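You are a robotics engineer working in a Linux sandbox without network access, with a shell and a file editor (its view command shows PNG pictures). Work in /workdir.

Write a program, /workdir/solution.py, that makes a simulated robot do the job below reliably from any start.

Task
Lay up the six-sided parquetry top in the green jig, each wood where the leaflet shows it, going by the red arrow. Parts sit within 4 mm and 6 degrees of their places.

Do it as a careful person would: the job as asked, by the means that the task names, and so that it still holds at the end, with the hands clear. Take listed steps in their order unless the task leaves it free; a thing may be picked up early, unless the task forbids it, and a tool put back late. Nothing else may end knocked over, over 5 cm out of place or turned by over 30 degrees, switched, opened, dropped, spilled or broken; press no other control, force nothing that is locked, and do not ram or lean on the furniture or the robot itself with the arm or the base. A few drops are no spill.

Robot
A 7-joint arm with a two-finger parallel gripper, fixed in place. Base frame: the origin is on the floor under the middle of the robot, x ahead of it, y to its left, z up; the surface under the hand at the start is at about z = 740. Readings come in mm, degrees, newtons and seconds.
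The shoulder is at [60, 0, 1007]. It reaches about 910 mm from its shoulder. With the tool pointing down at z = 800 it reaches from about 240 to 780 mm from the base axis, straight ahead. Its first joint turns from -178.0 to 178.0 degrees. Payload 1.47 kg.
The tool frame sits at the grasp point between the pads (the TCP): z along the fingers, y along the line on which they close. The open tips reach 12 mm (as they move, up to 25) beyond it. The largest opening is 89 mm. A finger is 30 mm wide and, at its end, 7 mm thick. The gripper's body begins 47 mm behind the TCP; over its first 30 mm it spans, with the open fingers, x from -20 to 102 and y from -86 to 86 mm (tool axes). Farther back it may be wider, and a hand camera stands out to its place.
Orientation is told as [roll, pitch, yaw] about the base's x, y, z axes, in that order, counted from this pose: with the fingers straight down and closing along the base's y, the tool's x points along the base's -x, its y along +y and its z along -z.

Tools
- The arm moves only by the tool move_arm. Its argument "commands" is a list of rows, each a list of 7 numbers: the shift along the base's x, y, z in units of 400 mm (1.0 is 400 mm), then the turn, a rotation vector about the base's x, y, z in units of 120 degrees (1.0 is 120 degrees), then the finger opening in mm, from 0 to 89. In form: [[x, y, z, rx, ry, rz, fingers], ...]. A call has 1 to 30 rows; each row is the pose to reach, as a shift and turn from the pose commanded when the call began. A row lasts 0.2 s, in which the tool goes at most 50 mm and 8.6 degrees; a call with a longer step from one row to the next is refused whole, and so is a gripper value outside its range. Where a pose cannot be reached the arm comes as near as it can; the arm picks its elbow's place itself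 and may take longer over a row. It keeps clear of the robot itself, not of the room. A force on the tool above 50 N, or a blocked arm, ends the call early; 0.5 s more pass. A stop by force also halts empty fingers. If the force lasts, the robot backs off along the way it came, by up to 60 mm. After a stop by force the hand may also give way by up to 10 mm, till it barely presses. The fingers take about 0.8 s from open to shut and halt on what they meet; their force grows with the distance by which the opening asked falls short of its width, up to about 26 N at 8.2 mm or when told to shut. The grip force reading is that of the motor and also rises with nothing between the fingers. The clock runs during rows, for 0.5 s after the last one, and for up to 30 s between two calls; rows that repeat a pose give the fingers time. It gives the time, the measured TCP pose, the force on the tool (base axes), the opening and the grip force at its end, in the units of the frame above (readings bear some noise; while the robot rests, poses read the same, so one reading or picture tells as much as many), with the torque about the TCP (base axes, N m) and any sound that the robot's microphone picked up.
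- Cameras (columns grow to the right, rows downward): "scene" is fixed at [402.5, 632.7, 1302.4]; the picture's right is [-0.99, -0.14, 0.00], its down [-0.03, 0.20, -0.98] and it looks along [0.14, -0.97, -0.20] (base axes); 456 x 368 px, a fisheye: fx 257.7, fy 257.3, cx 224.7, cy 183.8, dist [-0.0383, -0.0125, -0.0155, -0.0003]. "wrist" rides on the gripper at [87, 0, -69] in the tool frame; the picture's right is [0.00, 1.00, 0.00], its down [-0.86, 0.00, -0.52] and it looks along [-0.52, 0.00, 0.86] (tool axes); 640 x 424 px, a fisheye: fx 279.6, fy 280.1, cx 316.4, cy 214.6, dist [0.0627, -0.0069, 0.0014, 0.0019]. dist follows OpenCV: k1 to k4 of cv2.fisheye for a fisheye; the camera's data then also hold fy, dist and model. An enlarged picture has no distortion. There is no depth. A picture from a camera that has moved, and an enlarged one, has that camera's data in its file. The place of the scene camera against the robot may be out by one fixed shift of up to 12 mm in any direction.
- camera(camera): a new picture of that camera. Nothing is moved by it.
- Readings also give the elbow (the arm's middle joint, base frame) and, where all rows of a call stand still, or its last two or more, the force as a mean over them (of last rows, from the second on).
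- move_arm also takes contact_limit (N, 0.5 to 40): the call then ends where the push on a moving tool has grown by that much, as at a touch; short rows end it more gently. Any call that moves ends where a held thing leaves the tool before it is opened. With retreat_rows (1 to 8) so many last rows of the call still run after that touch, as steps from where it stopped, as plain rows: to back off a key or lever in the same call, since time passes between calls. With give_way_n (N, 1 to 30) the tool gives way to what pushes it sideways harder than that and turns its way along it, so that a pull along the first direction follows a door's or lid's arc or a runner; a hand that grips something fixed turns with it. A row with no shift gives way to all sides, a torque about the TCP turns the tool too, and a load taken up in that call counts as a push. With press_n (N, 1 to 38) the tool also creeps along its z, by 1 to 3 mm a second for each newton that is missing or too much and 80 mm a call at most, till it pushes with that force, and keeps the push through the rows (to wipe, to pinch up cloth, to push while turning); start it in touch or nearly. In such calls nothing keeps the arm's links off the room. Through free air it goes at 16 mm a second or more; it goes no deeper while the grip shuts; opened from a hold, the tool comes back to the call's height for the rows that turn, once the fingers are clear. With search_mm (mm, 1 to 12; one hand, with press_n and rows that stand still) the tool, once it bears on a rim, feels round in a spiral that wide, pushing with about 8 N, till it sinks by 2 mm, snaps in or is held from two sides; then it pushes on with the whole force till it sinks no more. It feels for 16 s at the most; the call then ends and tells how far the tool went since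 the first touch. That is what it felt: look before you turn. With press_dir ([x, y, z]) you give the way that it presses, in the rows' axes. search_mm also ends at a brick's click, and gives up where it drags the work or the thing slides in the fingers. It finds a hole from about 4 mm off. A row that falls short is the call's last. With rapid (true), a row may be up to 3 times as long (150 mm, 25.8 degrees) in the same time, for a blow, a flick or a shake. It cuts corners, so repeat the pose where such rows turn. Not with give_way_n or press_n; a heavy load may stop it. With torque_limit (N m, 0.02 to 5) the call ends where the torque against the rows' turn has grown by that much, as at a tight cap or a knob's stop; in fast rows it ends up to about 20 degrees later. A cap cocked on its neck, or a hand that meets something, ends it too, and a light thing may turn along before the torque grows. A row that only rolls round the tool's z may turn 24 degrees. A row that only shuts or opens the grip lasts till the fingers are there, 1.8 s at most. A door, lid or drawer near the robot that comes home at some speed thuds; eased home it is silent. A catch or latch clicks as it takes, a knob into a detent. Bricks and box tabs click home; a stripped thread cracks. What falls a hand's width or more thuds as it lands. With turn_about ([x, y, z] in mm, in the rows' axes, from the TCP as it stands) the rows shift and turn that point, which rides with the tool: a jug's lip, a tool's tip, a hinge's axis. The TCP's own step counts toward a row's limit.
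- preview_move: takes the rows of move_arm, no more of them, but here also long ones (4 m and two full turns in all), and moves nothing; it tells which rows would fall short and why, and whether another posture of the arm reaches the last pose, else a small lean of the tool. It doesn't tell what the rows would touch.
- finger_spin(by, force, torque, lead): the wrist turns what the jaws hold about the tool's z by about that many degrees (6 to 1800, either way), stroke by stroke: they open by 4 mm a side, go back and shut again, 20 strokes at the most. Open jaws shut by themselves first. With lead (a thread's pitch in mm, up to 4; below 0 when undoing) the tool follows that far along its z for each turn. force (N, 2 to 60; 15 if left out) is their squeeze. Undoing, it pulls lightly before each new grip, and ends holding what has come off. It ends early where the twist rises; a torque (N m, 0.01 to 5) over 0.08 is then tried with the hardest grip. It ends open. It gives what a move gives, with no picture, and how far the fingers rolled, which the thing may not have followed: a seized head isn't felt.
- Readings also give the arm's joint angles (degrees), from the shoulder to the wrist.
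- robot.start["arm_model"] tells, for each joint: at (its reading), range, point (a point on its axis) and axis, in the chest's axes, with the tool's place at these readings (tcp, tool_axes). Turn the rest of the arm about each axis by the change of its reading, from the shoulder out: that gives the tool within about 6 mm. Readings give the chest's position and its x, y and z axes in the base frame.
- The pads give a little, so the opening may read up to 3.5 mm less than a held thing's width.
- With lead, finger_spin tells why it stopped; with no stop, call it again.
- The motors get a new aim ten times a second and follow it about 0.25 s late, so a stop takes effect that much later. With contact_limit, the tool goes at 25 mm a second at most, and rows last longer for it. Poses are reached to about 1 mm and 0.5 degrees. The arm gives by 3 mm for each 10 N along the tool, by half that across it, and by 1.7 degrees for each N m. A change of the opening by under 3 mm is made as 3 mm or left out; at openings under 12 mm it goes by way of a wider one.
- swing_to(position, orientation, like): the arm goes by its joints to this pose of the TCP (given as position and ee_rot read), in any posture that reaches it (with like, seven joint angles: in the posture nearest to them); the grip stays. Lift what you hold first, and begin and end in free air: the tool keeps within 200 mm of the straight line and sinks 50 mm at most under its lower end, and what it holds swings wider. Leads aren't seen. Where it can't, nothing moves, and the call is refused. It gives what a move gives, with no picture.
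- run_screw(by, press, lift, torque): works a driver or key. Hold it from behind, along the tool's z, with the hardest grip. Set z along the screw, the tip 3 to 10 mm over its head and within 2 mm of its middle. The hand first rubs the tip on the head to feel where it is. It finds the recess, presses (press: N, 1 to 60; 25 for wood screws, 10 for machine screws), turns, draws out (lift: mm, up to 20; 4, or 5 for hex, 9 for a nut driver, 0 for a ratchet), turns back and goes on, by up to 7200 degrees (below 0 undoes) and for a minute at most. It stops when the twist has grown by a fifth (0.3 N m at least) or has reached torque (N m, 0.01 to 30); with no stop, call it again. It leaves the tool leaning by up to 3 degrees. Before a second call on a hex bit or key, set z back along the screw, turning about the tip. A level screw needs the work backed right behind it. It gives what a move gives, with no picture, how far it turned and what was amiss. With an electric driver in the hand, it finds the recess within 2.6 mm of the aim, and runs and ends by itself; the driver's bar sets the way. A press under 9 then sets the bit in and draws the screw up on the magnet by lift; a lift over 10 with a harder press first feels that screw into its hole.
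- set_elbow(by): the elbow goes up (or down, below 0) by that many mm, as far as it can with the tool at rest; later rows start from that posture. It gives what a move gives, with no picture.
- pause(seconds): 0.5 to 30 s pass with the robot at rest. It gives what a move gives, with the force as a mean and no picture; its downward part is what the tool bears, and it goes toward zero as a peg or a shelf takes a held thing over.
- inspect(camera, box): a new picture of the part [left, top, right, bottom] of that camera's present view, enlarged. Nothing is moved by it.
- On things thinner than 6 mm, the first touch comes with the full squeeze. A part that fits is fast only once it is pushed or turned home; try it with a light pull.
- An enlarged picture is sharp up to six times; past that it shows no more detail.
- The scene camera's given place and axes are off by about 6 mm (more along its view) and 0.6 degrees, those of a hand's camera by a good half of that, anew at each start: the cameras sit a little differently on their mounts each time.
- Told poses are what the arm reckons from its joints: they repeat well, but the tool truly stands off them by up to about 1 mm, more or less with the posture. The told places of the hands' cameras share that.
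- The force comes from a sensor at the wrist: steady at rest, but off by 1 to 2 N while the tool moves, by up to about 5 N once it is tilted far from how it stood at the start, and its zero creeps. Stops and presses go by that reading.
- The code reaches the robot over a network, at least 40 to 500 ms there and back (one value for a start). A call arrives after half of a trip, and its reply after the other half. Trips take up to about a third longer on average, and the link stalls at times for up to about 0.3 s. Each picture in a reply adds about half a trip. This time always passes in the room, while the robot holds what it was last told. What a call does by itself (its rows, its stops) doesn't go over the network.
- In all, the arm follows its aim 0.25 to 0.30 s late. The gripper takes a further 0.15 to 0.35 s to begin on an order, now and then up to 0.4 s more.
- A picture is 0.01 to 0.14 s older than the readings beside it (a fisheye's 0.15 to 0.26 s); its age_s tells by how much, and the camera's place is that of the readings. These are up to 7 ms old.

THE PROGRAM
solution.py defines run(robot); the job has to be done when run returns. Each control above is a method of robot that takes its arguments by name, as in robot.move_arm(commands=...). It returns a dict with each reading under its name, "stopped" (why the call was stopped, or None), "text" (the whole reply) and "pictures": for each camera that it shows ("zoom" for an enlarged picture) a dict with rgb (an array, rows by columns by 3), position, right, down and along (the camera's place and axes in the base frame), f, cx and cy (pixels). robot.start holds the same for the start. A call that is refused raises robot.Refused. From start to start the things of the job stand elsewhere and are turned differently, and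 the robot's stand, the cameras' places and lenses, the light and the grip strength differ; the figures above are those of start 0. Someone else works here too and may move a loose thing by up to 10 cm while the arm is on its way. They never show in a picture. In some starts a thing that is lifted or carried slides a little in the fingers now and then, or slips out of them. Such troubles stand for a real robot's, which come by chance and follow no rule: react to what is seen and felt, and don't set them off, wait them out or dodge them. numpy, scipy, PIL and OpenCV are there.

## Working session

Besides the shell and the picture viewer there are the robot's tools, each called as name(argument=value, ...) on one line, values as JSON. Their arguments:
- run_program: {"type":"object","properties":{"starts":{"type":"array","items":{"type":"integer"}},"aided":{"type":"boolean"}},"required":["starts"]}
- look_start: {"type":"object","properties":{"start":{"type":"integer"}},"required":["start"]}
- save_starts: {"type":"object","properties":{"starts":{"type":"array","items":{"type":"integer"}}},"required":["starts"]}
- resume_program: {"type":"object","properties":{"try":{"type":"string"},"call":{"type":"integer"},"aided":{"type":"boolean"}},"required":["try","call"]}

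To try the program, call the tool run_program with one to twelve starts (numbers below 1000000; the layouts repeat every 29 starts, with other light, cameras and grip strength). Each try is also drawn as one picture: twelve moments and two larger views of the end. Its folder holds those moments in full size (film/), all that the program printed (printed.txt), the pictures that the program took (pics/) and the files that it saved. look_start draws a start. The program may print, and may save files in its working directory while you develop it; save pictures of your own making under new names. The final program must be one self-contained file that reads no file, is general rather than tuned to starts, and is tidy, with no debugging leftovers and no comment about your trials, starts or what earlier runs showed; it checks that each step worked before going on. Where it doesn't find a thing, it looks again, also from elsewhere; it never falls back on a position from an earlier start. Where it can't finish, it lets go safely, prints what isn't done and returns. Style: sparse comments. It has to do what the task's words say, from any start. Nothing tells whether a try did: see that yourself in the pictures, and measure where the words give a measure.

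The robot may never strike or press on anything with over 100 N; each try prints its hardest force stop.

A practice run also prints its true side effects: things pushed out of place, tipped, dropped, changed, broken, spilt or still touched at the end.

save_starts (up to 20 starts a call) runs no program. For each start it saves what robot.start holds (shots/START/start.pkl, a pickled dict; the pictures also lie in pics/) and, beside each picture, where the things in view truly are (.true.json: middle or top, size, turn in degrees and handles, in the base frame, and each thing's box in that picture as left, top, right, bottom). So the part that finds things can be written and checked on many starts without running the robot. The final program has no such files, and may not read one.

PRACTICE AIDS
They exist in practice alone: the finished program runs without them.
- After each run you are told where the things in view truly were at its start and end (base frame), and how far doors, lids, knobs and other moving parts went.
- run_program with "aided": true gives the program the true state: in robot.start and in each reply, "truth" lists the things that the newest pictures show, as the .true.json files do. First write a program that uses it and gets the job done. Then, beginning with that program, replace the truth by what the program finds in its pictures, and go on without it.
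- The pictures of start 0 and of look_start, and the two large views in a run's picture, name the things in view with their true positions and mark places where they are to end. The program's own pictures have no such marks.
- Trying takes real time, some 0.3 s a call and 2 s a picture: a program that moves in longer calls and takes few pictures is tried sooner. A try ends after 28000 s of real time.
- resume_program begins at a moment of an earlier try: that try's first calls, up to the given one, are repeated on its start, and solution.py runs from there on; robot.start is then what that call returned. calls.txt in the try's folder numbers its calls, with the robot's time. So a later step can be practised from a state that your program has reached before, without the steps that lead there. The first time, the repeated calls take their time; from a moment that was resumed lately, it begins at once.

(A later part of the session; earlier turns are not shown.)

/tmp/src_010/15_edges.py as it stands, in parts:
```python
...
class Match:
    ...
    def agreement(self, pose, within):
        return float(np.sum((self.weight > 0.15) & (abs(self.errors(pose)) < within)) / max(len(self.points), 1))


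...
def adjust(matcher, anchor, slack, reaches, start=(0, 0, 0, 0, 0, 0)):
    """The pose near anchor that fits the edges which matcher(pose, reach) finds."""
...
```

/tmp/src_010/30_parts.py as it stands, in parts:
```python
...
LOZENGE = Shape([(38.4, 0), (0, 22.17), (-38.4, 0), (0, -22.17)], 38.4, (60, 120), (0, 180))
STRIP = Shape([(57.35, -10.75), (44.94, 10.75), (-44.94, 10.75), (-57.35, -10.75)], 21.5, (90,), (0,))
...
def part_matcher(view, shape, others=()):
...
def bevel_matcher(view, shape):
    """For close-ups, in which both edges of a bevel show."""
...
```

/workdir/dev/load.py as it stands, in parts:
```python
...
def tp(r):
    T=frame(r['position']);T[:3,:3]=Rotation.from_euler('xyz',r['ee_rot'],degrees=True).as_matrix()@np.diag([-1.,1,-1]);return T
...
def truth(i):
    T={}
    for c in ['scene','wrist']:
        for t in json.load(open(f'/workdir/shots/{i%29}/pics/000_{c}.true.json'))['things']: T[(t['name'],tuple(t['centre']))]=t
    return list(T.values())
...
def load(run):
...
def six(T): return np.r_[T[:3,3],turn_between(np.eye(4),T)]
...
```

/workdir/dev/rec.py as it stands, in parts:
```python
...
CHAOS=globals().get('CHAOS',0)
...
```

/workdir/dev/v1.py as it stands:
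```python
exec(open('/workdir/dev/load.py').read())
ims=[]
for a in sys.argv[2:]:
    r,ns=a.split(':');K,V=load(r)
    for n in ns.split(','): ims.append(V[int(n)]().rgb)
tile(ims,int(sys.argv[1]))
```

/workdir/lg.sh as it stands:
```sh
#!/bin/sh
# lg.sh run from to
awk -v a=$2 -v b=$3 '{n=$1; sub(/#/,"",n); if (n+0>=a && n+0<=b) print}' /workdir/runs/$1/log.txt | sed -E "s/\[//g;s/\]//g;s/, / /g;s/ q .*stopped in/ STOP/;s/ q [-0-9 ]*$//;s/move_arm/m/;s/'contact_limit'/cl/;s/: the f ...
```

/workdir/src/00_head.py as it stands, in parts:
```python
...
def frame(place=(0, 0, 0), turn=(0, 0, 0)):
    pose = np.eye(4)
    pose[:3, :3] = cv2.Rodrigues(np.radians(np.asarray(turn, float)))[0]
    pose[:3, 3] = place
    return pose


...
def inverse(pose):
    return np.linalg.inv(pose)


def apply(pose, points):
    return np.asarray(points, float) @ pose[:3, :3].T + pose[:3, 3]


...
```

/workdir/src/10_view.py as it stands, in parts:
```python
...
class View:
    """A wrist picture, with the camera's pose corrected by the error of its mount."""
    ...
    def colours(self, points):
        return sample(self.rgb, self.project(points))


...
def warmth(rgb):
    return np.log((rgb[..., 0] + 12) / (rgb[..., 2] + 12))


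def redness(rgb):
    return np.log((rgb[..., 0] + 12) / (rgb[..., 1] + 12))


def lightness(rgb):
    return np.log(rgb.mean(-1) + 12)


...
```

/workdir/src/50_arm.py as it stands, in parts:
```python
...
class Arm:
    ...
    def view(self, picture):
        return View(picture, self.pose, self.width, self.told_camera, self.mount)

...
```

run_program(starts=[19,4,21,9,10,11], aided=true)

```text
start 19: the program ran to its end; ended at 930 s after 588 calls; force stops 0; side effects: none; picture: runs/011_start19/film.png
truly, at the start (base frame, mm): mitred border strip middle [673.0, 304.0, 750.0], turned -93.0 degrees; mitred border strip middle [767.0, 348.0, 750.0], turned 63.0 degrees; mitred border strip middle [732.0, 525.0, 750.0], turned -29.0 degrees; mitred border strip middle [503.0, -130.0, 750.0], turned 101.0 degrees; mitred border strip middle [732.0, -158.0, 750.0], turned 158.0 degrees; mitred border strip middle [811.0, -284.0, 750.0], turned -65.0 degrees; maple lozenge middle [505.0, 446.0, 750.0], turned 34.0 degrees; maple lozenge middle [784.0, 91.0, 750.0], turned -63.0 degrees; maple lozenge middle [420.0, -164.0, 750.0], turned 74.0 degrees; maple lozenge middle [530.0, 307.0, 750.0], turned -43.0 degrees; cherry lozenge middle [602.0, -231.0, 750.0], turned -111.0 degrees; cherry lozenge middle [609.0, -70.0, 750.0], turned 112.0 degrees; cherry lozenge middle [413.0, -58.0, 750.0], turned 17.0 degrees; cherry lozenge middle [403.0, 319.0, 750.0], turned 72.0 degrees; walnut lozenge middle [619.0, 431.0, 750.0], turned -16.0 degrees; walnut lozenge middle [746.0, -13.0, 750.0], turned 121.0 degrees
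truly, at the end (base frame, mm): mitred border strip middle [575.0, 190.0, 759.0], turned -180.0 degrees; mitred border strip middle [498.0, 56.0, 759.0], turned -60.0 degrees; mitred border strip middle [653.0, 56.0, 759.0], turned 60.0 degrees; mitred border strip middle [652.0, 145.0, 759.0], turned 120.0 degrees; mitred border strip middle [498.0, 146.0, 759.0], turned -120.0 degrees; mitred border strip middle [576.0, 11.0, 759.0], turned 0.0 degrees; maple lozenge middle [643.0, 99.0, 759.0], turned 90.0 degrees; maple lozenge middle [507.0, 101.0, 759.0], turned -90.0 degrees; maple lozenge middle [575.0, 61.0, 759.0], turned 90.0 degrees; maple lozenge middle [575.0, 140.0, 759.0], turned -90.0 degrees; cherry lozenge middle [540.0, 159.0, 759.0], turned -150.0 degrees; cherry lozenge middle [610.0, 120.0, 759.0], turned -150.0 degrees; cherry lozenge middle [609.0, 41.0, 759.0], turned 30.0 degrees; cherry lozenge middle [542.0, 81.0, 759.0], turned 30.0 degrees; walnut lozenge middle [609.0, 81.0, 759.0], turned -29.0 degrees; walnut lozenge middle [541.0, 120.0, 759.0], turned 151.0 degrees

start 4: the program ran to its end; ended at 730 s after 471 calls; force stops 0; side effects: none; picture: runs/011_start4/film.png
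truly, at the start (base frame, mm): mitred border strip middle [811.0, 303.0, 750.0], turned 133.0 degrees; mitred border strip middle [670.0, 240.0, 750.0], turned 107.0 degrees; mitred border strip middle [675.0, 360.0, 750.0], turned -32.0 degrees; mitred border strip middle [570.0, -255.0, 750.0], turned -83.0 degrees; mitred border strip middle [639.0, -292.0, 750.0], turned -78.0 degrees; mitred border strip middle [548.0, -511.0, 750.0], turned 150.0 degrees; maple lozenge middle [513.0, 366.0, 750.0], turned -108.0 degrees; maple lozenge middle [474.0, 163.0, 750.0], turned -145.0 degrees; maple lozenge middle [354.0, -356.0, 750.0], turned 40.0 degrees; maple lozenge middle [654.0, 16.0, 750.0], turned -29.0 degrees; cherry lozenge middle [515.0, -400.0, 750.0], turned 116.0 degrees; cherry lozenge middle [297.0, -206.0, 750.0], turned 166.0 degrees; cherry lozenge middle [381.0, -222.0, 750.0], turned 91.0 degrees; cherry lozenge middle [420.0, 305.0, 750.0], turned -81.0 degrees; walnut lozenge middle [324.0, 178.0, 750.0], turned 143.0 degrees; walnut lozenge middle [471.0, -201.0, 750.0], turned -96.0 degrees
truly, at the end (base frame, mm): mitred border strip middle [397.0, 44.0, 759.0], turned -120.0 degrees; mitred border strip middle [553.0, -44.0, 759.0], turned 60.0 degrees; mitred border strip middle [476.0, 90.0, 759.0], turned -180.0 degrees; mitred border strip middle [398.0, -45.0, 759.0], turned -60.0 degrees; mitred border strip middle [475.0, -89.0, 759.0], turned 0.0 degrees; mitred border strip middle [553.0, 45.0, 759.0], turned 120.0 degrees; maple lozenge middle [543.0, 0.0, 759.0], turned -90.0 degrees; maple lozenge middle [475.0, -39.0, 759.0], turned 90.0 degrees; maple lozenge middle [476.0, 39.0, 759.0], turned 90.0 degrees; maple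 lozenge middle [407.0, 1.0, 759.0], turned 89.0 degrees; cherry lozenge middle [441.0, 59.0, 759.0], turned -150.0 degrees; cherry lozenge middle [509.0, -58.0, 759.0], turned -150.0 degrees; cherry lozenge middle [509.0, 20.0, 759.0], turned -151.0 degrees; cherry lozenge middle [442.0, -19.0, 759.0], turned -150.0 degrees; walnut lozenge middle [509.0, -20.0, 759.0], turned 150.0 degrees; walnut lozenge middle [509.0, 58.0, 759.0], turned -30.0 degrees

start 21: the program ran to its end; ended at 942 s after 570 calls; force stops 0; side effects: none; picture: runs/011_start21/film.png
truly, at the start (base frame, mm): mitred border strip middle [717.0, 168.0, 750.0], turned -67.0 degrees; mitred border strip middle [628.0, 63.0, 750.0], turned -180.0 degrees; mitred border strip middle [554.0, 266.0, 750.0], turned -5.0 degrees; mitred border strip middle [654.0, -141.0, 750.0], turned -63.0 degrees; mitred border strip middle [601.0, -401.0, 750.0], turned -87.0 degrees; mitred border strip middle [714.0, -535.0, 750.0], turned -143.0 degrees; maple lozenge middle [338.0, 78.0, 750.0], turned -128.0 degrees; maple lozenge middle [516.0, 30.0, 750.0], turned 5.0 degrees; maple lozenge middle [415.0, -516.0, 750.0], turned -5.0 degrees; maple lozenge middle [445.0, 174.0, 750.0], turned 79.0 degrees; cherry lozenge middle [545.0, -564.0, 750.0], turned -101.0 degrees; cherry lozenge middle [311.0, -402.0, 750.0], turned 130.0 degrees; cherry lozenge middle [457.0, -423.0, 750.0], turned 103.0 degrees; cherry lozenge middle [425.0, 46.0, 750.0], turned -77.0 degrees; walnut lozenge middle [293.0, -123.0, 750.0], turned -47.0 degrees; walnut lozenge middle [422.0, -323.0, 750.0], turned -87.0 degrees
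truly, at the end (base frame, mm): mitred border strip middle [475.0, -60.0, 759.0], turned -180.0 degrees; mitred border strip middle [553.0, -105.0, 759.0], turned 120.0 degrees; mitred border strip middle [398.0, -195.0, 759.0], turned -60.0 degrees; mitred border strip middle [475.0, -239.0, 759.0], turned 0.0 degrees; mitred border strip middle [552.0, -195.0, 759.0], turned 60.0 degrees; mitred border strip middle [398.0, -105.0, 759.0], turned -120.0 degrees; maple lozenge middle [475.0, -190.0, 759.0], turned 91.0 degrees; maple lozenge middle [543.0, -150.0, 759.0], turned 90.0 degrees; maple lozenge middle [407.0, -150.0, 759.0], turned -90.0 degrees; maple lozenge middle [475.0, -111.0, 759.0], turned 90.0 degrees; cherry lozenge middle [441.0, -169.0, 759.0], turned 31.0 degrees; cherry lozenge middle [442.0, -91.0, 759.0], turned -150.0 degrees; cherry lozenge middle [508.0, -209.0, 759.0], turned -149.0 degrees; cherry lozenge middle [509.0, -130.0, 759.0], turned 30.0 degrees; walnut lozenge middle [510.0, -169.0, 759.0], turned -30.0 degrees; walnut lozenge middle [442.0, -131.0, 759.0], turned -29.0 degrees
Stopped: nothing leads any further.

start 9: the program ran to its end; ended at 740 s after 473 calls; force stops 0; side effects: none; picture: runs/011_start9/film.png
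truly, at the start (base frame, mm): mitred border strip middle [569.0, 147.0, 750.0], turned -96.0 degrees; mitred border strip middle [644.0, 110.0, 750.0], turned -98.0 degrees; mitred border strip middle [698.0, 145.0, 750.0], turned -88.0 degrees; mitred border strip middle [512.0, -413.0, 750.0], turned -92.0 degrees; mitred border strip middle [675.0, -148.0, 750.0], turned 126.0 degrees; mitred border strip middle [644.0, -306.0, 750.0], turned -22.0 degrees; maple lozenge middle [473.0, 324.0, 750.0], turned 178.0 degrees; maple lozenge middle [494.0, 127.0, 750.0], turned 121.0 degrees; maple lozenge middle [527.0, -253.0, 750.0], turned -162.0 degrees; maple lozenge middle [644.0, 248.0, 750.0], turned 7.0 degrees; cherry lozenge middle [596.0, -434.0, 750.0], turned 113.0 degrees; cherry lozenge middle [324.0, -510.0, 750.0], turned 143.0 degrees; cherry lozenge middle [332.0, -287.0, 750.0], turned 49.0 degrees; cherry lozenge middle [587.0, 391.0, 750.0], turned -139.0 degrees; walnut lozenge middle [368.0, 109.0, 750.0], turned -133.0 degrees; walnut lozenge middle [295.0, -130.0, 750.0], turned -108.0 degrees
truly, at the end (base frame, mm): mitred border strip middle [552.0, -5.0, 759.0], turned 120.0 degrees; mitred border strip middle [476.0, 40.0, 759.0], turned -180.0 degrees; mitred border strip middle [552.0, -95.0, 759.0], turned 60.0 degrees; mitred border strip middle [398.0, -95.0, 759.0], turned -60.0 degrees; mitred border strip middle [398.0, -4.0, 759.0], turned -120.0 degrees; mitred border strip middle [475.0, -139.0, 759.0], turned 0.0 degrees; maple lozenge middle [475.0, -11.0, 759.0], turned 90.0 degrees; maple lozenge middle [475.0, -89.0, 759.0], turned 90.0 degrees; maple lozenge middle [543.0, -49.0, 759.0], turned -90.0 degrees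; maple lozenge middle [407.0, -50.0, 759.0], turned 89.0 degrees; cherry lozenge middle [509.0, -30.0, 759.0], turned -150.0 degrees; cherry lozenge middle [441.0, 9.0, 759.0], turned -151.0 degrees; cherry lozenge middle [510.0, -108.0, 759.0], turned 30.0 degrees; cherry lozenge middle [442.0, -69.0, 759.0], turned -150.0 degrees; walnut lozenge middle [442.0, -31.0, 759.0], turned 150.0 degrees; walnut lozenge middle [509.0, 9.0, 759.0], turned -30.0 degrees

start 10: the program ran to its end; ended at 1032 s after 525 calls; force stops 0; side effects: none; picture: runs/011_start10/film.png
truly, at the start (base frame, mm): mitred border strip middle [626.0, -156.0, 750.0], turned -58.0 degrees; mitred border strip middle [572.0, 87.0, 750.0], turned 94.0 degrees; mitred border strip middle [608.0, 198.0, 750.0], turned 16.0 degrees; mitred border strip middle [556.0, -417.0, 750.0], turned 45.0 degrees; mitred border strip middle [602.0, -285.0, 750.0], turned 115.0 degrees; mitred border strip middle [319.0, -567.0, 750.0], turned -179.0 degrees; maple lozenge middle [330.0, 99.0, 750.0], turned 142.0 degrees; maple lozenge middle [616.0, 289.0, 750.0], turned -38.0 degrees; maple lozenge middle [336.0, -437.0, 750.0], turned -28.0 degrees; maple lozenge middle [476.0, 349.0, 750.0], turned -93.0 degrees; cherry lozenge middle [511.0, -526.0, 750.0], turned 108.0 degrees; cherry lozenge middle [249.0, -256.0, 750.0], turned -72.0 degrees; cherry lozenge middle [428.0, -430.0, 750.0], turned -74.0 degrees; cherry lozenge middle [481.0, 71.0, 750.0], turned 166.0 degrees; walnut lozenge middle [273.0, 217.0, 750.0], turned -12.0 degrees; walnut lozenge middle [498.0, -290.0, 750.0], turned -161.0 degrees
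truly, at the end (base frame, mm): mitred border strip middle [502.0, -145.0, 759.0], turned 60.0 degrees; mitred border strip middle [348.0, -145.0, 759.0], turned -60.0 degrees; mitred border strip middle [425.0, -189.0, 759.0], turned 0.0 degrees; mitred border strip middle [347.0, -56.0, 759.0], turned -120.0 degrees; mitred border strip middle [502.0, -55.0, 759.0], turned 120.0 degrees; mitred border strip middle [425.0, -11.0, 759.0], turned -180.0 degrees; maple lozenge middle [425.0, -139.0, 759.0], turned 90.0 degrees; maple lozenge middle [357.0, -99.0, 759.0], turned -90.0 degrees; maple lozenge middle [425.0, -61.0, 759.0], turned -90.0 degrees; maple lozenge middle [493.0, -100.0, 759.0], turned -90.0 degrees; cherry lozenge middle [460.0, -158.0, 759.0], turned -150.0 degrees; cherry lozenge middle [391.0, -119.0, 759.0], turned 30.0 degrees; cherry lozenge middle [459.0, -80.0, 759.0], turned 29.0 degrees; cherry lozenge middle [391.0, -41.0, 759.0], turned -150.0 degrees; walnut lozenge middle [459.0, -41.0, 759.0], turned -31.0 degrees; walnut lozenge middle [458.0, -119.0, 759.0], turned 149.0 degrees

start 11: the program ran to its end; ended at 743 s after 490 calls; force stops 0; side effects: none; picture: runs/011_start11/film.png
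truly, at the start (base frame, mm): mitred border strip middle [513.0, 230.0, 750.0], turned 68.0 degrees; mitred border strip middle [614.0, 122.0, 750.0], turned 113.0 degrees; mitred border strip middle [592.0, 439.0, 750.0], turned -150.0 degrees; mitred border strip middle [593.0, -190.0, 750.0], turned -140.0 degrees; mitred border strip middle [662.0, -267.0, 750.0], turned 1.0 degrees; mitred border strip middle [515.0, -328.0, 750.0], turned 23.0 degrees; maple lozenge middle [408.0, 316.0, 750.0], turned -98.0 degrees; maple lozenge middle [465.0, 439.0, 750.0], turned -167.0 degrees; maple lozenge middle [472.0, -200.0, 750.0], turned 155.0 degrees; maple lozenge middle [612.0, 269.0, 750.0], turned 35.0 degrees; cherry lozenge middle [268.0, -211.0, 750.0], turned 19.0 degrees; cherry lozenge middle [367.0, -310.0, 750.0], turned 37.0 degrees; cherry lozenge middle [362.0, -428.0, 750.0], turned 178.0 degrees; cherry lozenge middle [413.0, 154.0, 750.0], turned -144.0 degrees; walnut lozenge middle [270.0, 152.0, 750.0], turned 46.0 degrees; walnut lozenge middle [546.0, -440.0, 750.0], turned -31.0 degrees
truly, at the end (base frame, mm): mitred border strip middle [347.0, -44.0, 759.0], turned -60.0 degrees; mitred border strip middle [426.0, 89.0, 759.0], turned 180.0 degrees; mitred border strip middle [348.0, 45.0, 759.0], turned -120.0 degrees; mitred border strip middle [502.0, 45.0, 759.0], turned 120.0 degrees; mitred border strip middle [502.0, -44.0, 759.0], turned 60.0 degrees; mitred border strip middle [425.0, -89.0, 759.0], turned 0.0 degrees; maple lozenge middle [425.0, 40.0, 759.0], turned 90.0 degrees; maple lozenge middle [493.0, 0.0, 759.0], turned 90.0 degrees; maple lozenge middle [426.0, -39.0, 759.0], turned -90.0 degrees; maple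 lozenge middle [357.0, 0.0, 759.0], turned 90.0 degrees; cherry lozenge middle [459.0, -59.0, 759.0], turned 30.0 degrees; cherry lozenge middle [391.0, -19.0, 759.0], turned 30.0 degrees; cherry lozenge middle [391.0, 59.0, 759.0], turned -150.0 degrees; cherry lozenge middle [459.0, 20.0, 759.0], turned -150.0 degrees; walnut lozenge middle [458.0, -19.0, 759.0], turned -30.0 degrees; walnut lozenge middle [392.0, 21.0, 759.0], turned -30.0 degrees
```

```bash
cd /workdir && cat > ev.sh <<'E'
#!/bin/sh
# ev.sh RUNPREFIX : events
for d in /workdir/runs/$1*; do echo "== $(basename $d) $(cat $d/printed.txt | head -3) laid=$(grep LAID $d/log.txt | tail -1 | awk '{print NF-2}') tidy=$(grep -c ' tidy ' $d/log.txt) rake=$(grep -c ' rake ' $d/log.txt) shift=$(grep -c ' shift ' $d/log.txt) $(grep END $d/log.txt | cut -c1-40)"; grep -E "TROUBLE|STRAY|GONE|CHAOS|REFUSED|left the tool" $d/log.txt | sed -E 's/move_arm ([0-9]+) .*(stopped.*)/move \1 \2/' | cut -c1-${2:-150} | head -${3:-14}; done
E
chmod +x ev.sh; ./ev.sh 011
```

```text
== 011_start10  laid=18 tidy=13 rake=0 shift=1 #525 END real 641.03 cpu 60.65
#83 TROUBLE the part sits badly in the fingers
    85 move 10 stopped in row 6: the held thing left the tool; the commanded pose is now the measured one
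#92 STRAY strip 0.83 [530.41, -49.38, 767.04] yaw 53.25 tilt 1.6 true ([530.0, -50.0, 767.0], 53.0, 0)
== 011_start11  laid=18 tidy=13 rake=0 shift=0 #490 END real 502.23 cpu 49.86
== 011_start19  laid=18 tidy=17 rake=1 shift=4 #588 END real 613.04 cpu 58.48
== 011_start21 Stopped: nothing leads any further. laid=16 tidy=5 rake=1 shift=1 #570 END real 689.12 cpu 113.15
#193 TROUBLE the part sits badly in the fingers
#212 TROUBLE the part sits badly in the fingers
#250 TROUBLE the part sits badly in the fingers
#492 TROUBLE a laid part is out of its place
#499 STRAY cherry 0.53 [443.24, -89.53, 762.99] yaw -149.9 tilt 7.32 true ([442.0, -91.0, 759.0], -150.0, 0)
#507 STRAY cherry 0.51 [441.27, -89.94, 761.33] yaw -149.96 tilt 5.82 true ([442.0, -91.0, 759.0], -150.0, 0)
#523 STRAY cherry 0.56 [441.92, -90.8, 762.16] yaw 29.02 tilt 5.07 true ([442.0, -91.0, 759.0], -150.0, 0)
#525 TROUBLE no cherry can be got at
#530 TROUBLE no cherry can be got at
#535 TROUBLE no cherry can be got at
#540 TROUBLE no cherry can be got at
#545 TROUBLE no cherry can be got at
#550 TROUBLE no cherry can be got at
#555 TROUBLE no cherry can be got at
== 011_start4  laid=18 tidy=9 rake=1 shift=0 #471 END real 496.48 cpu 49.45
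== 011_start9  laid=18 tidy=9 rake=0 shift=0 #473 END real 512.51 cpu 61.03
```

```bash
cd /workdir && grep -E "held" runs/011_start21/log.txt | cut -c1-80 | awk '{print $1,$NF}' | tr '\n' ' '; echo; grep LAID runs/011_start21/log.txt | sed -n '24,28p'; ./lg.sh 011_start10 78 86; cat > dev/rel.py <<'E'
import glob,sys,re,numpy as np
R={}
for d in glob.glob('/workdir/runs/'+sys.argv[1]+'*'):
    prev=[];rel=None
    for l in open(d+'/log.txt'):
        w=l.split()
        if len(w)>1 and w[1]=='release': rel=(float(w[2]),(int(w[3])-6)//4,low>3)
        if len(w)>1 and w[1]=='err': low=float(w[-1])
        if len(w)>1 and w[1]=='LAID':
            cur=[[float(x) for x in q[1:].split(':')[0].split(',')] for q in w[2:]]
            if rel and cur:
                c=np.array(cur);R.setdefault(rel,[]).append(round(float((np.hypot(c[:,0],c[:,1])+abs(c[:,2])*.5).max()),1))
            rel=None
for k in sorted(R): print(k,sorted(R[k]))
E
python3 dev/rel.py 011; python3 dev/v1.py 2 011_start21:193,212,492 011_start10:83
```

```text
#45 0.79 #65 0.76 #85 0.8 #105 0.86 #125 0.82 #154 0.81 #174 0.85 #193 0.67 #193 0.63 #193 0.66 #193 0.42 #193 0.33 #193 0.43 #212 0.71 #212 0.71 #212 0.38 #212 0.72 #212 0.4 #212 0.42 #231 0.85 #250 0.72 #250 0.68 #250 0.56 #250 0.72 #250 0.46 #250 0.4 #269 0.78 #297 0.83 #333 0.9 #353 0.87 #373 0.9 #414 0.89 #441 0.87 #461 0.89 #481 0.9 
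#472 LAID s0.1,-0.4,-0.1:0.7:0.8 s0.1,-0.3,0.1:0.6:0.6 s-0.3,-0.4,-0.3:0.6:0.5 s0.1,0.0,-0.0:0.7:0.5 s-0.1,-0.3,-0.1:0.7:0.7 s-0.3,-0.3,-0.1:0.8:0.8 m-0.1,-0.7,-0.2:0.8:0.8 m0.6,-0.0,0.6:0.8:0.9 m-0.3,0.2,-0.1:0.9:0.8 m-0.4,-0.3,0.1:0.8:0.7 c0.7,0.1,0.6:0.7:0.7 c0.1,-0.2,1.1:0.7:0.5 c-0.1,-0.1,-0.1:0.8:0.7 c-0.7,-0.5,0.1:0.7:0.4 w-0.4,-0.8,0.1:0.7:0.9 w0.1,-0.2,1.0:0.6:0.9
#492 LAID s-0.1,-0.3,0.1:0.7:0.6 s0.1,-0.3,0.1:0.6:0.4 s-0.3,-0.4,-0.3:0.6:0.4 s0.1,0.0,-0.0:0.7:0.4 s-0.1,-0.3,-0.1:0.7:0.5 s-0.1,-0.4,-0.3:0.8:0.7 m-0.1,-0.7,-0.2:0.8:0.7 m0.6,-0.0,0.6:0.8:0.8 m0.0,-0.1,0.1:0.9:0.7 m-0.2,-0.4,0.4:0.9:0.6 c0.7,0.1,0.6:0.7:0.6 c0.2,0.1,0.9:0.8:0.4 c-0.0,-0.2,-0.5:0.8:0.6 w-0.4,-0.8,-0.1:0.7:0.6 w0.1,-0.2,0.8:0.6:0.6 w0.2,0.4,1.0:0.6:0.5
#525 LAID m0.0,-0.1,0.1:0.9:0.7 s0.1,-0.4,0.1:0.7:0.7 s0.3,-0.3,0.1:0.6:0.5 s-0.3,-0.4,-0.1:0.6:0.4 s0.1,0.0,-0.0:0.7:0.4 s0.1,-0.1,-0.6:0.7:0.5 s-0.3,-0.3,-0.1:0.8:0.8 m-0.1,-0.7,-0.2:0.8:0.7 m0.6,-0.0,0.6:0.8:0.7 m-0.4,-0.4,0.2:0.9:0.6 c0.8,-0.0,0.3:0.7:0.6 c0.3,-0.0,1.1:0.8:0.4 c0.1,-0.3,-0.5:0.8:0.6 w-0.3,-0.7,-0.1:0.7:0.4 w0.1,-0.2,1.0:0.6:0.4 w0.3,0.5,0.9:0.7:0.3
#530 LAID m0.0,-0.1,0.1:0.9:0.7 s-0.1,-0.3,0.1:0.7:0.7 s0.3,-0.3,-0.1:0.6:0.5 s-0.3,-0.4,-0.1:0.6:0.4 s0.1,0.0,-0.0:0.7:0.4 s-0.1,-0.3,-0.3:0.7:0.6 s-0.3,-0.3,-0.1:0.8:0.8 m-0.1,-0.7,-0.2:0.8:0.8 m0.7,-0.0,0.6:0.9:0.8 m-0.4,-0.4,0.2:0.9:0.6 c0.7,0.1,0.3:0.7:0.6 c0.4,0.1,1.1:0.8:0.4 c0.2,-0.2,-0.5:0.7:0.7 w-0.3,-0.7,-0.1:0.7:0.5 w0.3,-0.3,0.6:0.6:0.5 w0.3,0.5,0.9:0.7:0.4
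#535 LAID m0.0,-0.1,0.1:0.9:0.8 s-0.1,-0.3,0.1:0.7:0.8 s0.3,-0.3,-0.1:0.6:0.6 s-0.4,-0.3,0.1:0.7:0.4 s0.3,0.1,-0.2:0.7:0.5 s-0.1,-0.3,-0.1:0.7:0.6 s-0.1,-0.3,-0.1:0.8:0.9 m-0.1,-0.7,-0.2:0.8:0.8 m0.6,-0.0,0.6:0.9:0.8 m-0.4,-0.3,0.4:0.9:0.7 c0.7,0.1,0.3:0.7:0.7 c0.2,0.1,0.9:0.8:0.5 c0.2,-0.2,-0.5:0.8:0.7 w-0.4,-0.8,-0.1:0.7:0.6 w0.3,-0.1,0.8:0.6:0.5 w0.1,0.5,0.9:0.7:0.4
78 m 6 {cl: 4} 167.0 626.5 -155.3 775.1 0.0 0.2 122.4 F -0.3 -0.2 0.1 T 0.03 -0.04 0.01 w 35.9 0.0
79 m 2  169.0 626.4 -155.2 775.3 -0.1 0.2 121.9 F 0.0 -0.2 0.1 T 0.05 0.01 0.01 w 21.4 27.5
80 m 3  170.5 626.0 -155.3 822.0 0.0 0.2 121.9 F -0.1 0.0 -0.7 T 0.0 -0.01 0.0 w 21.4 27.9
81 m 17  174.9 502.1 -144.3 826.1 0.2 -0.1 -120.0 F -0.2 -0.1 -0.3 T 0.02 -0.03 0.0 w 21.4 28.4
82 m 2  176.2 502.8 -144.7 818.2 0.1 -0.2 -120.1 F -0.2 0.0 -0.4 T -0.01 -0.03 0.01 w 21.4 28.1
83 inspect 260 101 390 361 
#83 held 0.68 0.04 2.12 0.81 -0.36 0.63 0.71
#83 held -0.56 0.03 4.3 0.74 -0.89 0.28 0.7
#83 held 0.68 0.04 2.13 0.78 -0.34 0.63 0.69
#83 held -7.2 -0.27 3.0 0.37 -2.09 0.49 0.61
#83 held -1.37 0.01 4.63 -0.43 6.02 -0.12 0.49
#83 held 3.03 -0.31 3.05 0.24 -7.8 1.23 0.5
#83 TROUBLE the part sits badly in the fingers
84 m 1  178.3 502.1 -144.1 838.3 0.1 -0.2 -120.1 F 0.1 0.0 -0.5 T 0.0 0.01 0.0 w 21.4 27.7
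85 m 10  180.6 546.8 5.0 829.1 -0.2 0.1 -120.1 F 0.0 0.2 -0.2 T -0.03 -0.02 0.01 w 0.0 22.9 STOP row 6: the held thing left the tool; the commanded pose is now the measur
86 m 3  182.2 547.0 5.2 889.6 -0.2 0.2 -120.1 F -0.1 0.0 0.2 T 0.0 -0.02 0.0 w 0.0 22.3
(1.2, 0, True) [1.3, 1.6, 2.0, 2.0, 2.9, 3.3]
(1.2, 1, True) [1.1, 1.4, 1.4, 1.5, 1.5, 1.5, 1.5, 1.5, 1.8, 1.8, 2.1, 3.0]
(1.2, 2, True) [1.0, 1.0, 1.1, 1.3, 1.3, 1.3, 1.3, 1.3, 1.4, 1.4, 1.6, 1.6, 1.6, 1.6, 1.7]
(4.0, -2, False) [0.1, 0.3, 0.4, 0.5, 0.6, 0.6, 0.7, 0.9, 0.9, 1.0, 1.0, 1.2]
(4.0, -1, False) [0.5, 0.6, 0.6, 0.6, 0.6, 0.6, 0.6, 0.7, 0.8, 0.8, 0.8, 0.8, 0.9, 0.9, 0.9, 1.0, 1.0, 1.0, 1.1, 1.2, 1.2, 1.3, 1.8, 2.3]
(4.0, 0, False) [0.7, 0.8, 0.9, 0.9, 1.0, 1.2, 1.3, 1.3, 1.4, 1.4, 1.8, 2.4]
(4.0, 0, True) [1.3, 1.4, 1.6, 1.6, 1.9, 3.1]
(4.0, 1, True) [1.3, 1.3, 1.4, 1.4, 1.5, 1.6, 1.7, 1.8, 2.0, 2.1, 2.5, 2.6]
(4.0, 2, True) [1.1, 1.3, 1.3, 1.4, 1.4, 1.6, 1.8, 3.2]
```

View /tmp/a.png

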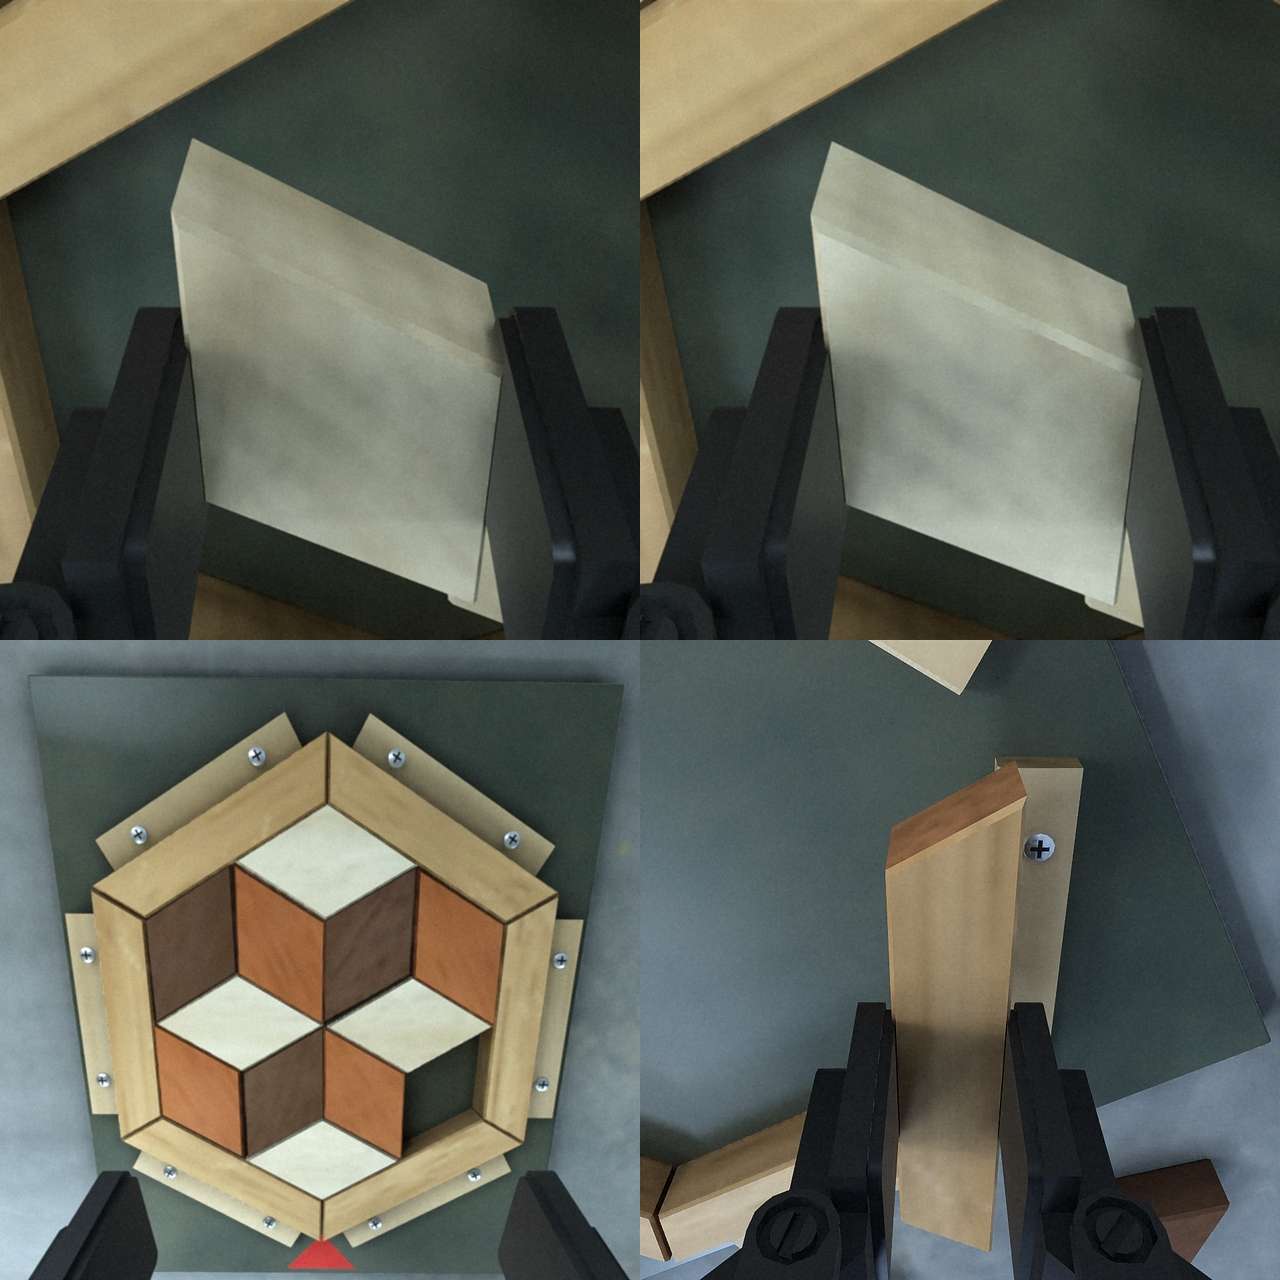

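```bash
cd /workdir && cat > dev/t18.py <<'E'
exec(open('/workdir/dev/load.py').read())
H=[]
for r in sorted(glob.glob('/workdir/runs/'+sys.argv[1]+'*')):
    r=r.split('/')[-1];K,V=load(r)
    s=int(r.split('start')[1]); T=truth(s)
    M=[k for k in K if k['tag']=='cal'][-1]['M']
    out={}
    for k in K:
        if k['tag']=='held':
            z=k['view'];H.append(dict(r=r,n=k['n'],P=k['P'],kind=k['kind'],p=z.p,last={a:b for a,b in z.last.items() if a!='pictures'},T0=z.T0,truth=z.truth,M=M))
        if k['tag']=='tone':
            t=min(T,key=lambda t:np.linalg.norm(np.array(t['centre'])[:2]-k['P'][:2,3]))
            if np.linalg.norm(np.array(t['centre'])[:2]-k['P'][:2,3])<4:
                v=k['view']()
                c=np.median(v.colours(apply(k['P'],LOZENGE.face)),axis=0)
                out.setdefault(t['name'],[]).append((k['t'][1],k['t'][2],k['t'][0]+k['t'][2],warmth(c),redness(c),lightness(c)))
    for n,a in sorted(out.items()):
        a=np.array(a);print(r,n[:6],len(a),a.min(0),a.max(0))
pickle.dump(H,open('/workdir/dev/held_'+sys.argv[1]+'.pkl','wb'))
E
python3 dev/t18.py 011; for s in 10 9; do grep -E "held" runs/011_start$s/log.txt | grep -v left| cut -c1-80; done
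```

```text
011_start10 cherry 22 [ 0.44 -0.39  0.51  0.53  0.34  4.3 ] [ 0.55 -0.02  0.9   0.75  0.41  4.66]
011_start10 maple  13 [ 0.07  0.36  0.61 -0.01 -0.03  5.11] [ 0.11  0.49  0.69  0.06 -0.01  5.35]
011_start10 walnut 7 [ 0.25 -0.6  -0.12  0.17  0.13  4.04] [ 0.33 -0.38  0.02  0.31  0.2   4.45]
011_start11 cherry 13 [ 0.47 -0.23  0.71  0.9   0.46  4.55] [ 0.51 -0.06  0.91  1.05  0.52  4.85]
011_start11 maple  14 [0.02 0.33 0.46 0.14 0.03 5.11] [0.09 0.52 0.72 0.26 0.08 5.53]
011_start11 walnut 7 [ 0.27 -0.61 -0.08  0.46  0.27  4.05] [ 0.34 -0.2   0.25  0.6   0.32  4.69]
011_start19 cherry 28 [ 0.46 -0.23  0.64  0.72  0.38  4.44] [0.54 0.   0.84 0.92 0.46 4.76]
011_start19 maple  20 [0.07 0.4  0.61 0.13 0.01 5.13] [0.1  0.6  0.8  0.2  0.03 5.35]
011_start19 walnut 8 [ 0.27 -0.53 -0.06  0.38  0.21  4.05] [ 0.33 -0.37  0.14  0.47  0.25  4.39]
011_start21 cherry 22 [ 0.48 -0.33  0.63  0.71  0.36  4.21] [ 0.56 -0.1   0.84  0.84  0.42  4.81]
011_start21 maple  15 [ 0.03  0.29  0.49  0.05 -0.04  4.88] [ 0.1   0.67  0.86  0.1  -0.02  5.41]
011_start21 walnut 7 [ 0.28 -0.58 -0.07  0.32  0.17  3.87] [ 0.32 -0.21  0.32  0.4   0.2   4.44]
011_start4 cherry 15 [ 0.44 -0.27  0.63  0.68  0.39  4.46] [ 0.54 -0.08  0.82  0.91  0.48  4.66]
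011_start4 maple  12 [0.06 0.39 0.62 0.1  0.   5.01] [0.11 0.53 0.74 0.21 0.06 5.31]
011_start4 walnut 7 [ 0.28 -0.59 -0.05  0.37  0.23  4.09] [ 0.33 -0.46  0.01  0.43  0.26  4.34]
011_start9 cherry 19 [ 0.41 -0.21  0.59  0.75  0.4   4.64] [ 0.54 -0.12  0.85  0.94  0.49  5.12]
011_start9 maple  29 [-0.02  0.25  0.37  0.1   0.    5.34] [0.09 0.45 0.67 0.22 0.08 5.55]
011_start9 walnut 14 [ 0.22 -0.48  0.01  0.44  0.25  4.46] [ 0.34 -0.06  0.4   0.51  0.29  4.75]
#43 held [-0.28, 0.22, -0.74, 0.34, -0.18, 0.11] 0.83
#63 held [-0.48, 0.12, -0.35, 0.11, 0.13, 0.01] 0.83
#83 held [0.68, 0.04, 2.12, 0.81, -0.36, 0.63] 0.71
#83 held [-0.56, 0.03, 4.3, 0.74, -0.89, 0.28] 0.7
#83 held [0.68, 0.04, 2.13, 0.78, -0.34, 0.63] 0.69
#83 held [-7.2, -0.27, 3.0, 0.37, -2.09, 0.49] 0.61
#83 held [-1.37, 0.01, 4.63, -0.43, 6.02, -0.12] 0.49
#83 held [3.03, -0.31, 3.05, 0.24, -7.8, 1.23] 0.5
#119 held [-0.08, 0.11, 0.48, 0.86, 0.53, 0.49] 0.73
#139 held [0.0, 0.09, 0.12, -0.0, -0.26, 0.07] 0.81
#159 held [0.03, 0.16, 0.34, 0.29, 0.2, 0.09] 0.85
#179 held [-1.06, -0.05, 2.45, 0.6, 0.79, 0.62] 0.79
#199 held [-0.18, 0.15, 0.32, 0.02, -0.06, 0.0] 0.84
#218 held [-0.57, 0.16, 0.08, -0.54, 0.27, -0.93] 0.81
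#253 held [-0.17, 0.17, -0.08, 0.82, 0.26, 0.35] 0.88
#288 held [-0.15, 0.09, -0.62, -0.09, 0.05, 0.35] 0.85
#315 held [0.24, 0.23, 0.06, 0.36, -0.14, -0.02] 0.91
#358 held [-0.21, 0.23, -0.44, 0.31, 0.37, -0.09] 0.93
#386 held [0.43, 0.16, -0.02, 0.13, -0.06, 0.35] 0.93
#414 held [-0.68, 0.06, -0.02, -0.13, -0.03, -0.02] 0.93
#450 held [0.84, 0.28, -0.01, 0.53, 0.1, -0.14] 0.9
#469 held [-0.19, 0.02, 0.01, -0.23, 0.03, -0.02] 0.91
#488 held [0.66, 0.16, 0.05, 0.24, 0.03, -0.0] 0.89
#515 held [-0.26, 0.06, -0.57, -0.2, 0.15, -0.16] 0.91
#55 held [-0.35, -0.07, -0.13, -0.37, 0.4, 0.14] 0.82
#75 held [-1.25, -0.03, 0.09, -0.26, 0.21, 0.12] 0.88
#95 held [0.3, -0.05, -0.15, -0.25, 0.26, 0.19] 0.84
#115 held [0.28, 0.07, -0.12, -0.03, 0.2, 0.18] 0.81
#135 held [-0.58, 0.01, 0.07, -0.19, 0.2, 0.01] 0.87
#171 held [1.01, 0.1, -0.37, 0.11, 0.09, 0.29] 0.84
#191 held [-0.53, -0.05, 0.13, -0.31, 0.09, 0.02] 0.85
#210 held [-0.69, 0.13, -0.31, 0.23, 0.21, 0.09] 0.81
#229 held [0.5, -0.09, -0.51, 0.14, 0.13, 1.01] 0.77
#257 held [-0.37, -0.09, -0.2, -0.46, 0.09, -0.22] 0.87
#300 held [0.18, 0.12, -0.12, 0.12, 0.1, 0.26] 0.92
#328 held [0.32, 0.1, -0.38, 0.09, 0.2, 0.2] 0.9
#348 held [0.36, 0.12, -0.09, 0.09, 0.15, 0.23] 0.88
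#367 held [0.03, -0.06, 0.32, -0.36, -0.3, 0.14] 0.87
#402 held [-0.03, 0.13, 0.1, 0.12, 0.07, 0.21] 0.85
#422 held [-0.4, 0.19, 1.69, 0.56, 0.54, -0.02] 0.87
#442 held [-0.44, -0.01, 0.26, -0.07, 0.2, 0.36] 0.89
#462 held [0.16, 0.08, 2.34, -0.03, 0.33, 0.02] 0.87
```

```bash
cd /workdir && cat > dev/t19.py <<'E'
exec(open('/workdir/dev/load.py').read())
H=pickle.load(open('/workdir/dev/held_011.pkl','rb'))
def fit_held(view,shape,expected):
    def fine(pose):
        pose,match=adjust(bevel_matcher(view,shape),pose,[5]*6,(1.5,1.0,0.7,0.5,0.4,0.3))
        return match.agreement(pose,0.15),pose
    pivot=view.tool@frame((0,0,20));fits=[]
    for slide,sink,pitch in itertools.product((0,-6,6),(0,5),(0,-10,10)):
        pose=pivot@frame((slide,0,sink),(0,pitch,0))@inverse(pivot)@expected
        fits.append(fine(adjust(part_matcher(view,shape),pose,(5,5,0.5,0.3,0.3,5),(4,3,2))[0]))
    best=max(fits,key=lambda f:f[0])[1]
    fits+=[fine(frame(share*(best[:3,3]-view.eye))@best) for share in (-0.04,-0.02,0,0.02,0.04)]
    return max(fits,key=lambda f:f[0])
rng=np.random.default_rng(0);E=[];t0=time.time()
for h in H:
    v=View(h['p'],tp(h['last']),h['last']['gripper_width'],h['T0'],h['M']);shape=STRIP if h['kind']=='strip' else LOZENGE
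    a,P=fit_held(v,shape,h['P'])
    pivot=v.tool@frame((0,0,20))
    a2,P2=fit_held(v,shape,pivot@frame((rng.uniform(-7,7),0,-rng.uniform(0,8)),(0,rng.uniform(-12,12),0))@inverse(pivot)@P)
    tr=h['truth'];t=min(tr,key=lambda t:np.linalg.norm(np.array(t['centre'])-P[:3,3]))
    e=(P[:3,3]-t['centre'])@v.tool[:3,:3];d=(P2-P)[:3,3]@v.tool[:3,:3]
    E.append((shape is STRIP,a,a2,*e,*d))
    if a<0.7 or abs(d).max()>0.5 or abs(e).max()>1.5: print(h['r'],h['n'],h['kind'],round(a,2),round(a2,2),six(inverse(v.tool)@P@inverse(h['P'])@v.tool),'err',e,'d',d)
E=np.array(E);print((time.time()-t0)/len(E)/2)
for k in (0,1): print(E[E[:,0]==k].mean(0),E[E[:,0]==k].std(0))
E
python3 dev/t19.py
```

```text
011_start10 83 strip 0.66 0.65 [-0.8  -0.01  5.09  0.3   0.43  0.09] err [-1.41  0.09  2.07] d [ 1.23 -0.09 -2.59]
011_start10 119 strip 0.64 0.65 [6.98 0.2  0.14 0.32 0.54 0.08] err [7.07 0.61 0.11] d [-6.   -0.18 -1.25]
011_start10 199 maple 0.83 0.63 [-0.12  0.12  0.24 -0.06  0.   -0.04] err [ 0.4  -0.32 -0.61] d [-1.19  0.28  1.79]
011_start10 315 maple 0.92 0.91 [ 0.48  0.03 -0.37  0.02  0.15 -0.19] err [ 1.2  -1.54 -1.03] d [-0.11  0.02  0.13]
011_start10 450 maple 0.86 0.76 [ 0.89  0.3  -0.09  0.59  0.15 -0.16] err [0.96 0.1  0.16] d [-0.78  0.35  1.46]
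011_start10 469 maple 0.88 0.89 [ 0.05  0.22 -0.44  0.15  0.32  0.14] err [  0.35  38.3  -34.99] d [ 0.02 -0.   -0.03]
011_start10 488 maple 0.84 0.85 [ 0.69  0.15 -0.01  0.22  0.08 -0.03] err [  1.39  37.16 -33.96] d [-0.01  0.    0.02]
011_start11 83 strip 0.84 0.73 [-0.2   0.1  -1.67  0.04 -0.08  0.09] err [ 0.15 -0.2  -0.49] d [ 1.16  0.04 -0.09]
011_start11 103 strip 0.85 0.68 [ 0.22  0.2  -0.89  0.26  0.06  0.05] err [ 0.26 -0.36 -0.11] d [-0.32 -0.2   1.17]
011_start11 143 strip 0.84 0.72 [-0.29  0.12 -0.66  0.04  0.43  0.09] err [ 0.32  0.26 -0.58] d [ 6.06  0.04 -0.07]
011_start11 304 maple 0.87 0.68 [ 0.03  0.3  -0.02  0.46  0.06 -0.17] err [ 1.01 -0.14 -0.08] d [-0.22 -0.43  0.93]
011_start11 423 maple 0.87 0.74 [ 0.45 -0.07  0.05 -0.57 -0.22 -0.22] err [-32.08 -18.73 -33.54] d [ 1.41  0.23 -2.22]
011_start11 459 maple 0.87 0.9 [ 0.15  0.34 -1.22  0.46  0.23  0.31] err [ -0.32  37.86 -35.64] d [-0.12  0.17  0.08]
011_start19 43 strip 0.85 0.68 [-0.76  0.36 -0.39  0.16  0.17  0.06] err [ 0.12  0.16 -0.41] d [ 1.63  0.05 -0.16]
011_start19 149 strip 0.82 0.7 [-0.21  0.28 -0.13 -0.1  -0.09  0.07] err [-1.1   0.63 -0.25] d [0.16 0.35 1.21]
011_start19 261 maple 0.89 0.63 [ 1.19  0.41 -1.04  0.35  0.04  0.55] err [ 0.17 -0.34 -0.7 ] d [ 2.6   1.76 -6.12]
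011_start19 389 maple 0.87 0.87 [ 0.42  0.33 -0.88 -0.01  0.1   0.23] err [ 0.27  0.33 -1.53] d [ 0.01 -0.   -0.01]
011_start19 486 maple 0.85 0.86 [ 0.8   0.26 -0.49 -0.09  0.24  0.45] err [-33.37  19.36 -34.48] d [ 0.07  0.   -0.07]
011_start19 577 maple 0.88 0.88 [-0.66  0.16 -0.69 -0.48 -0.03  0.05] err [ -0.26 -37.87 -35.01] d [-0.  0.  0.]
011_start21 461 maple 0.87 0.87 [-0.96  0.3   0.41  0.57 -0.19  0.73] err [ 31.43 -19.93 -33.54] d [ 0.05  0.   -0.07]
011_start4 83 strip 0.83 0.65 [-0.91 -0.02 -0.44  0.33  0.08  0.19] err [-0.13 -0.53  0.03] d [ 0.37 -0.24 -1.79]
011_start4 154 strip 0.81 0.61 [ 0.63 -0.12 -0.07 -0.03  0.12  0.16] err [-0.26 -0.18 -0.39] d [-1.31  0.11  1.51]
011_start4 362 maple 0.87 0.63 [-0.53 -0.29  0.43 -0.58 -0.19 -0.48] err [-0.74 -0.1  -0.22] d [ 1.1   0.48 -2.07]
011_start4 442 maple 0.85 0.85 [ 0.28  0.01 -0.01  0.34 -0.11  0.19] err [-33.5   18.48 -34.05] d [ 0.17  0.01 -0.19]
011_start4 461 maple 0.83 0.85 [ 0.53  0.08 -0.94  0.21 -0.02  0.37] err [-33.72 -17.95 -34.24] d [-0.08 -0.01  0.08]
011_start9 55 strip 0.81 0.63 [-0.35 -0.07 -0.13 -0.37  0.4   0.14] err [0.17 0.29 0.14] d [ 0.98 -0.25  1.03]
011_start9 115 strip 0.8 0.69 [ 0.24  0.06 -0.05 -0.07  0.16  0.18] err [ 0.5  -0.01 -0.27] d [ 1.77 -0.28 -0.29]
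011_start9 442 maple 0.9 0.9 [-0.59 -0.1   0.49 -0.31  0.06  0.24] err [ -0.73 -38.22 -33.76] d [-0.  0.  0.]
011_start9 462 maple 0.85 0.87 [ 0.16  0.07  2.33 -0.04  0.35  0.01] err [-32.99  19.49 -32.09] d [-0.48 -0.04  0.61]
0.4780281320348516
[ 0.    0.85  0.84 -1.51  0.59 -5.46  0.06  0.03 -0.11] [ 0.    0.04  0.06  9.25 11.23 11.98  0.42  0.23  0.85]
[ 1.    0.81  0.77  0.17  0.06 -0.21  0.16 -0.02 -0.05] [0.   0.05 0.08 1.23 0.35 0.47 1.5  0.11 0.7 ]
```

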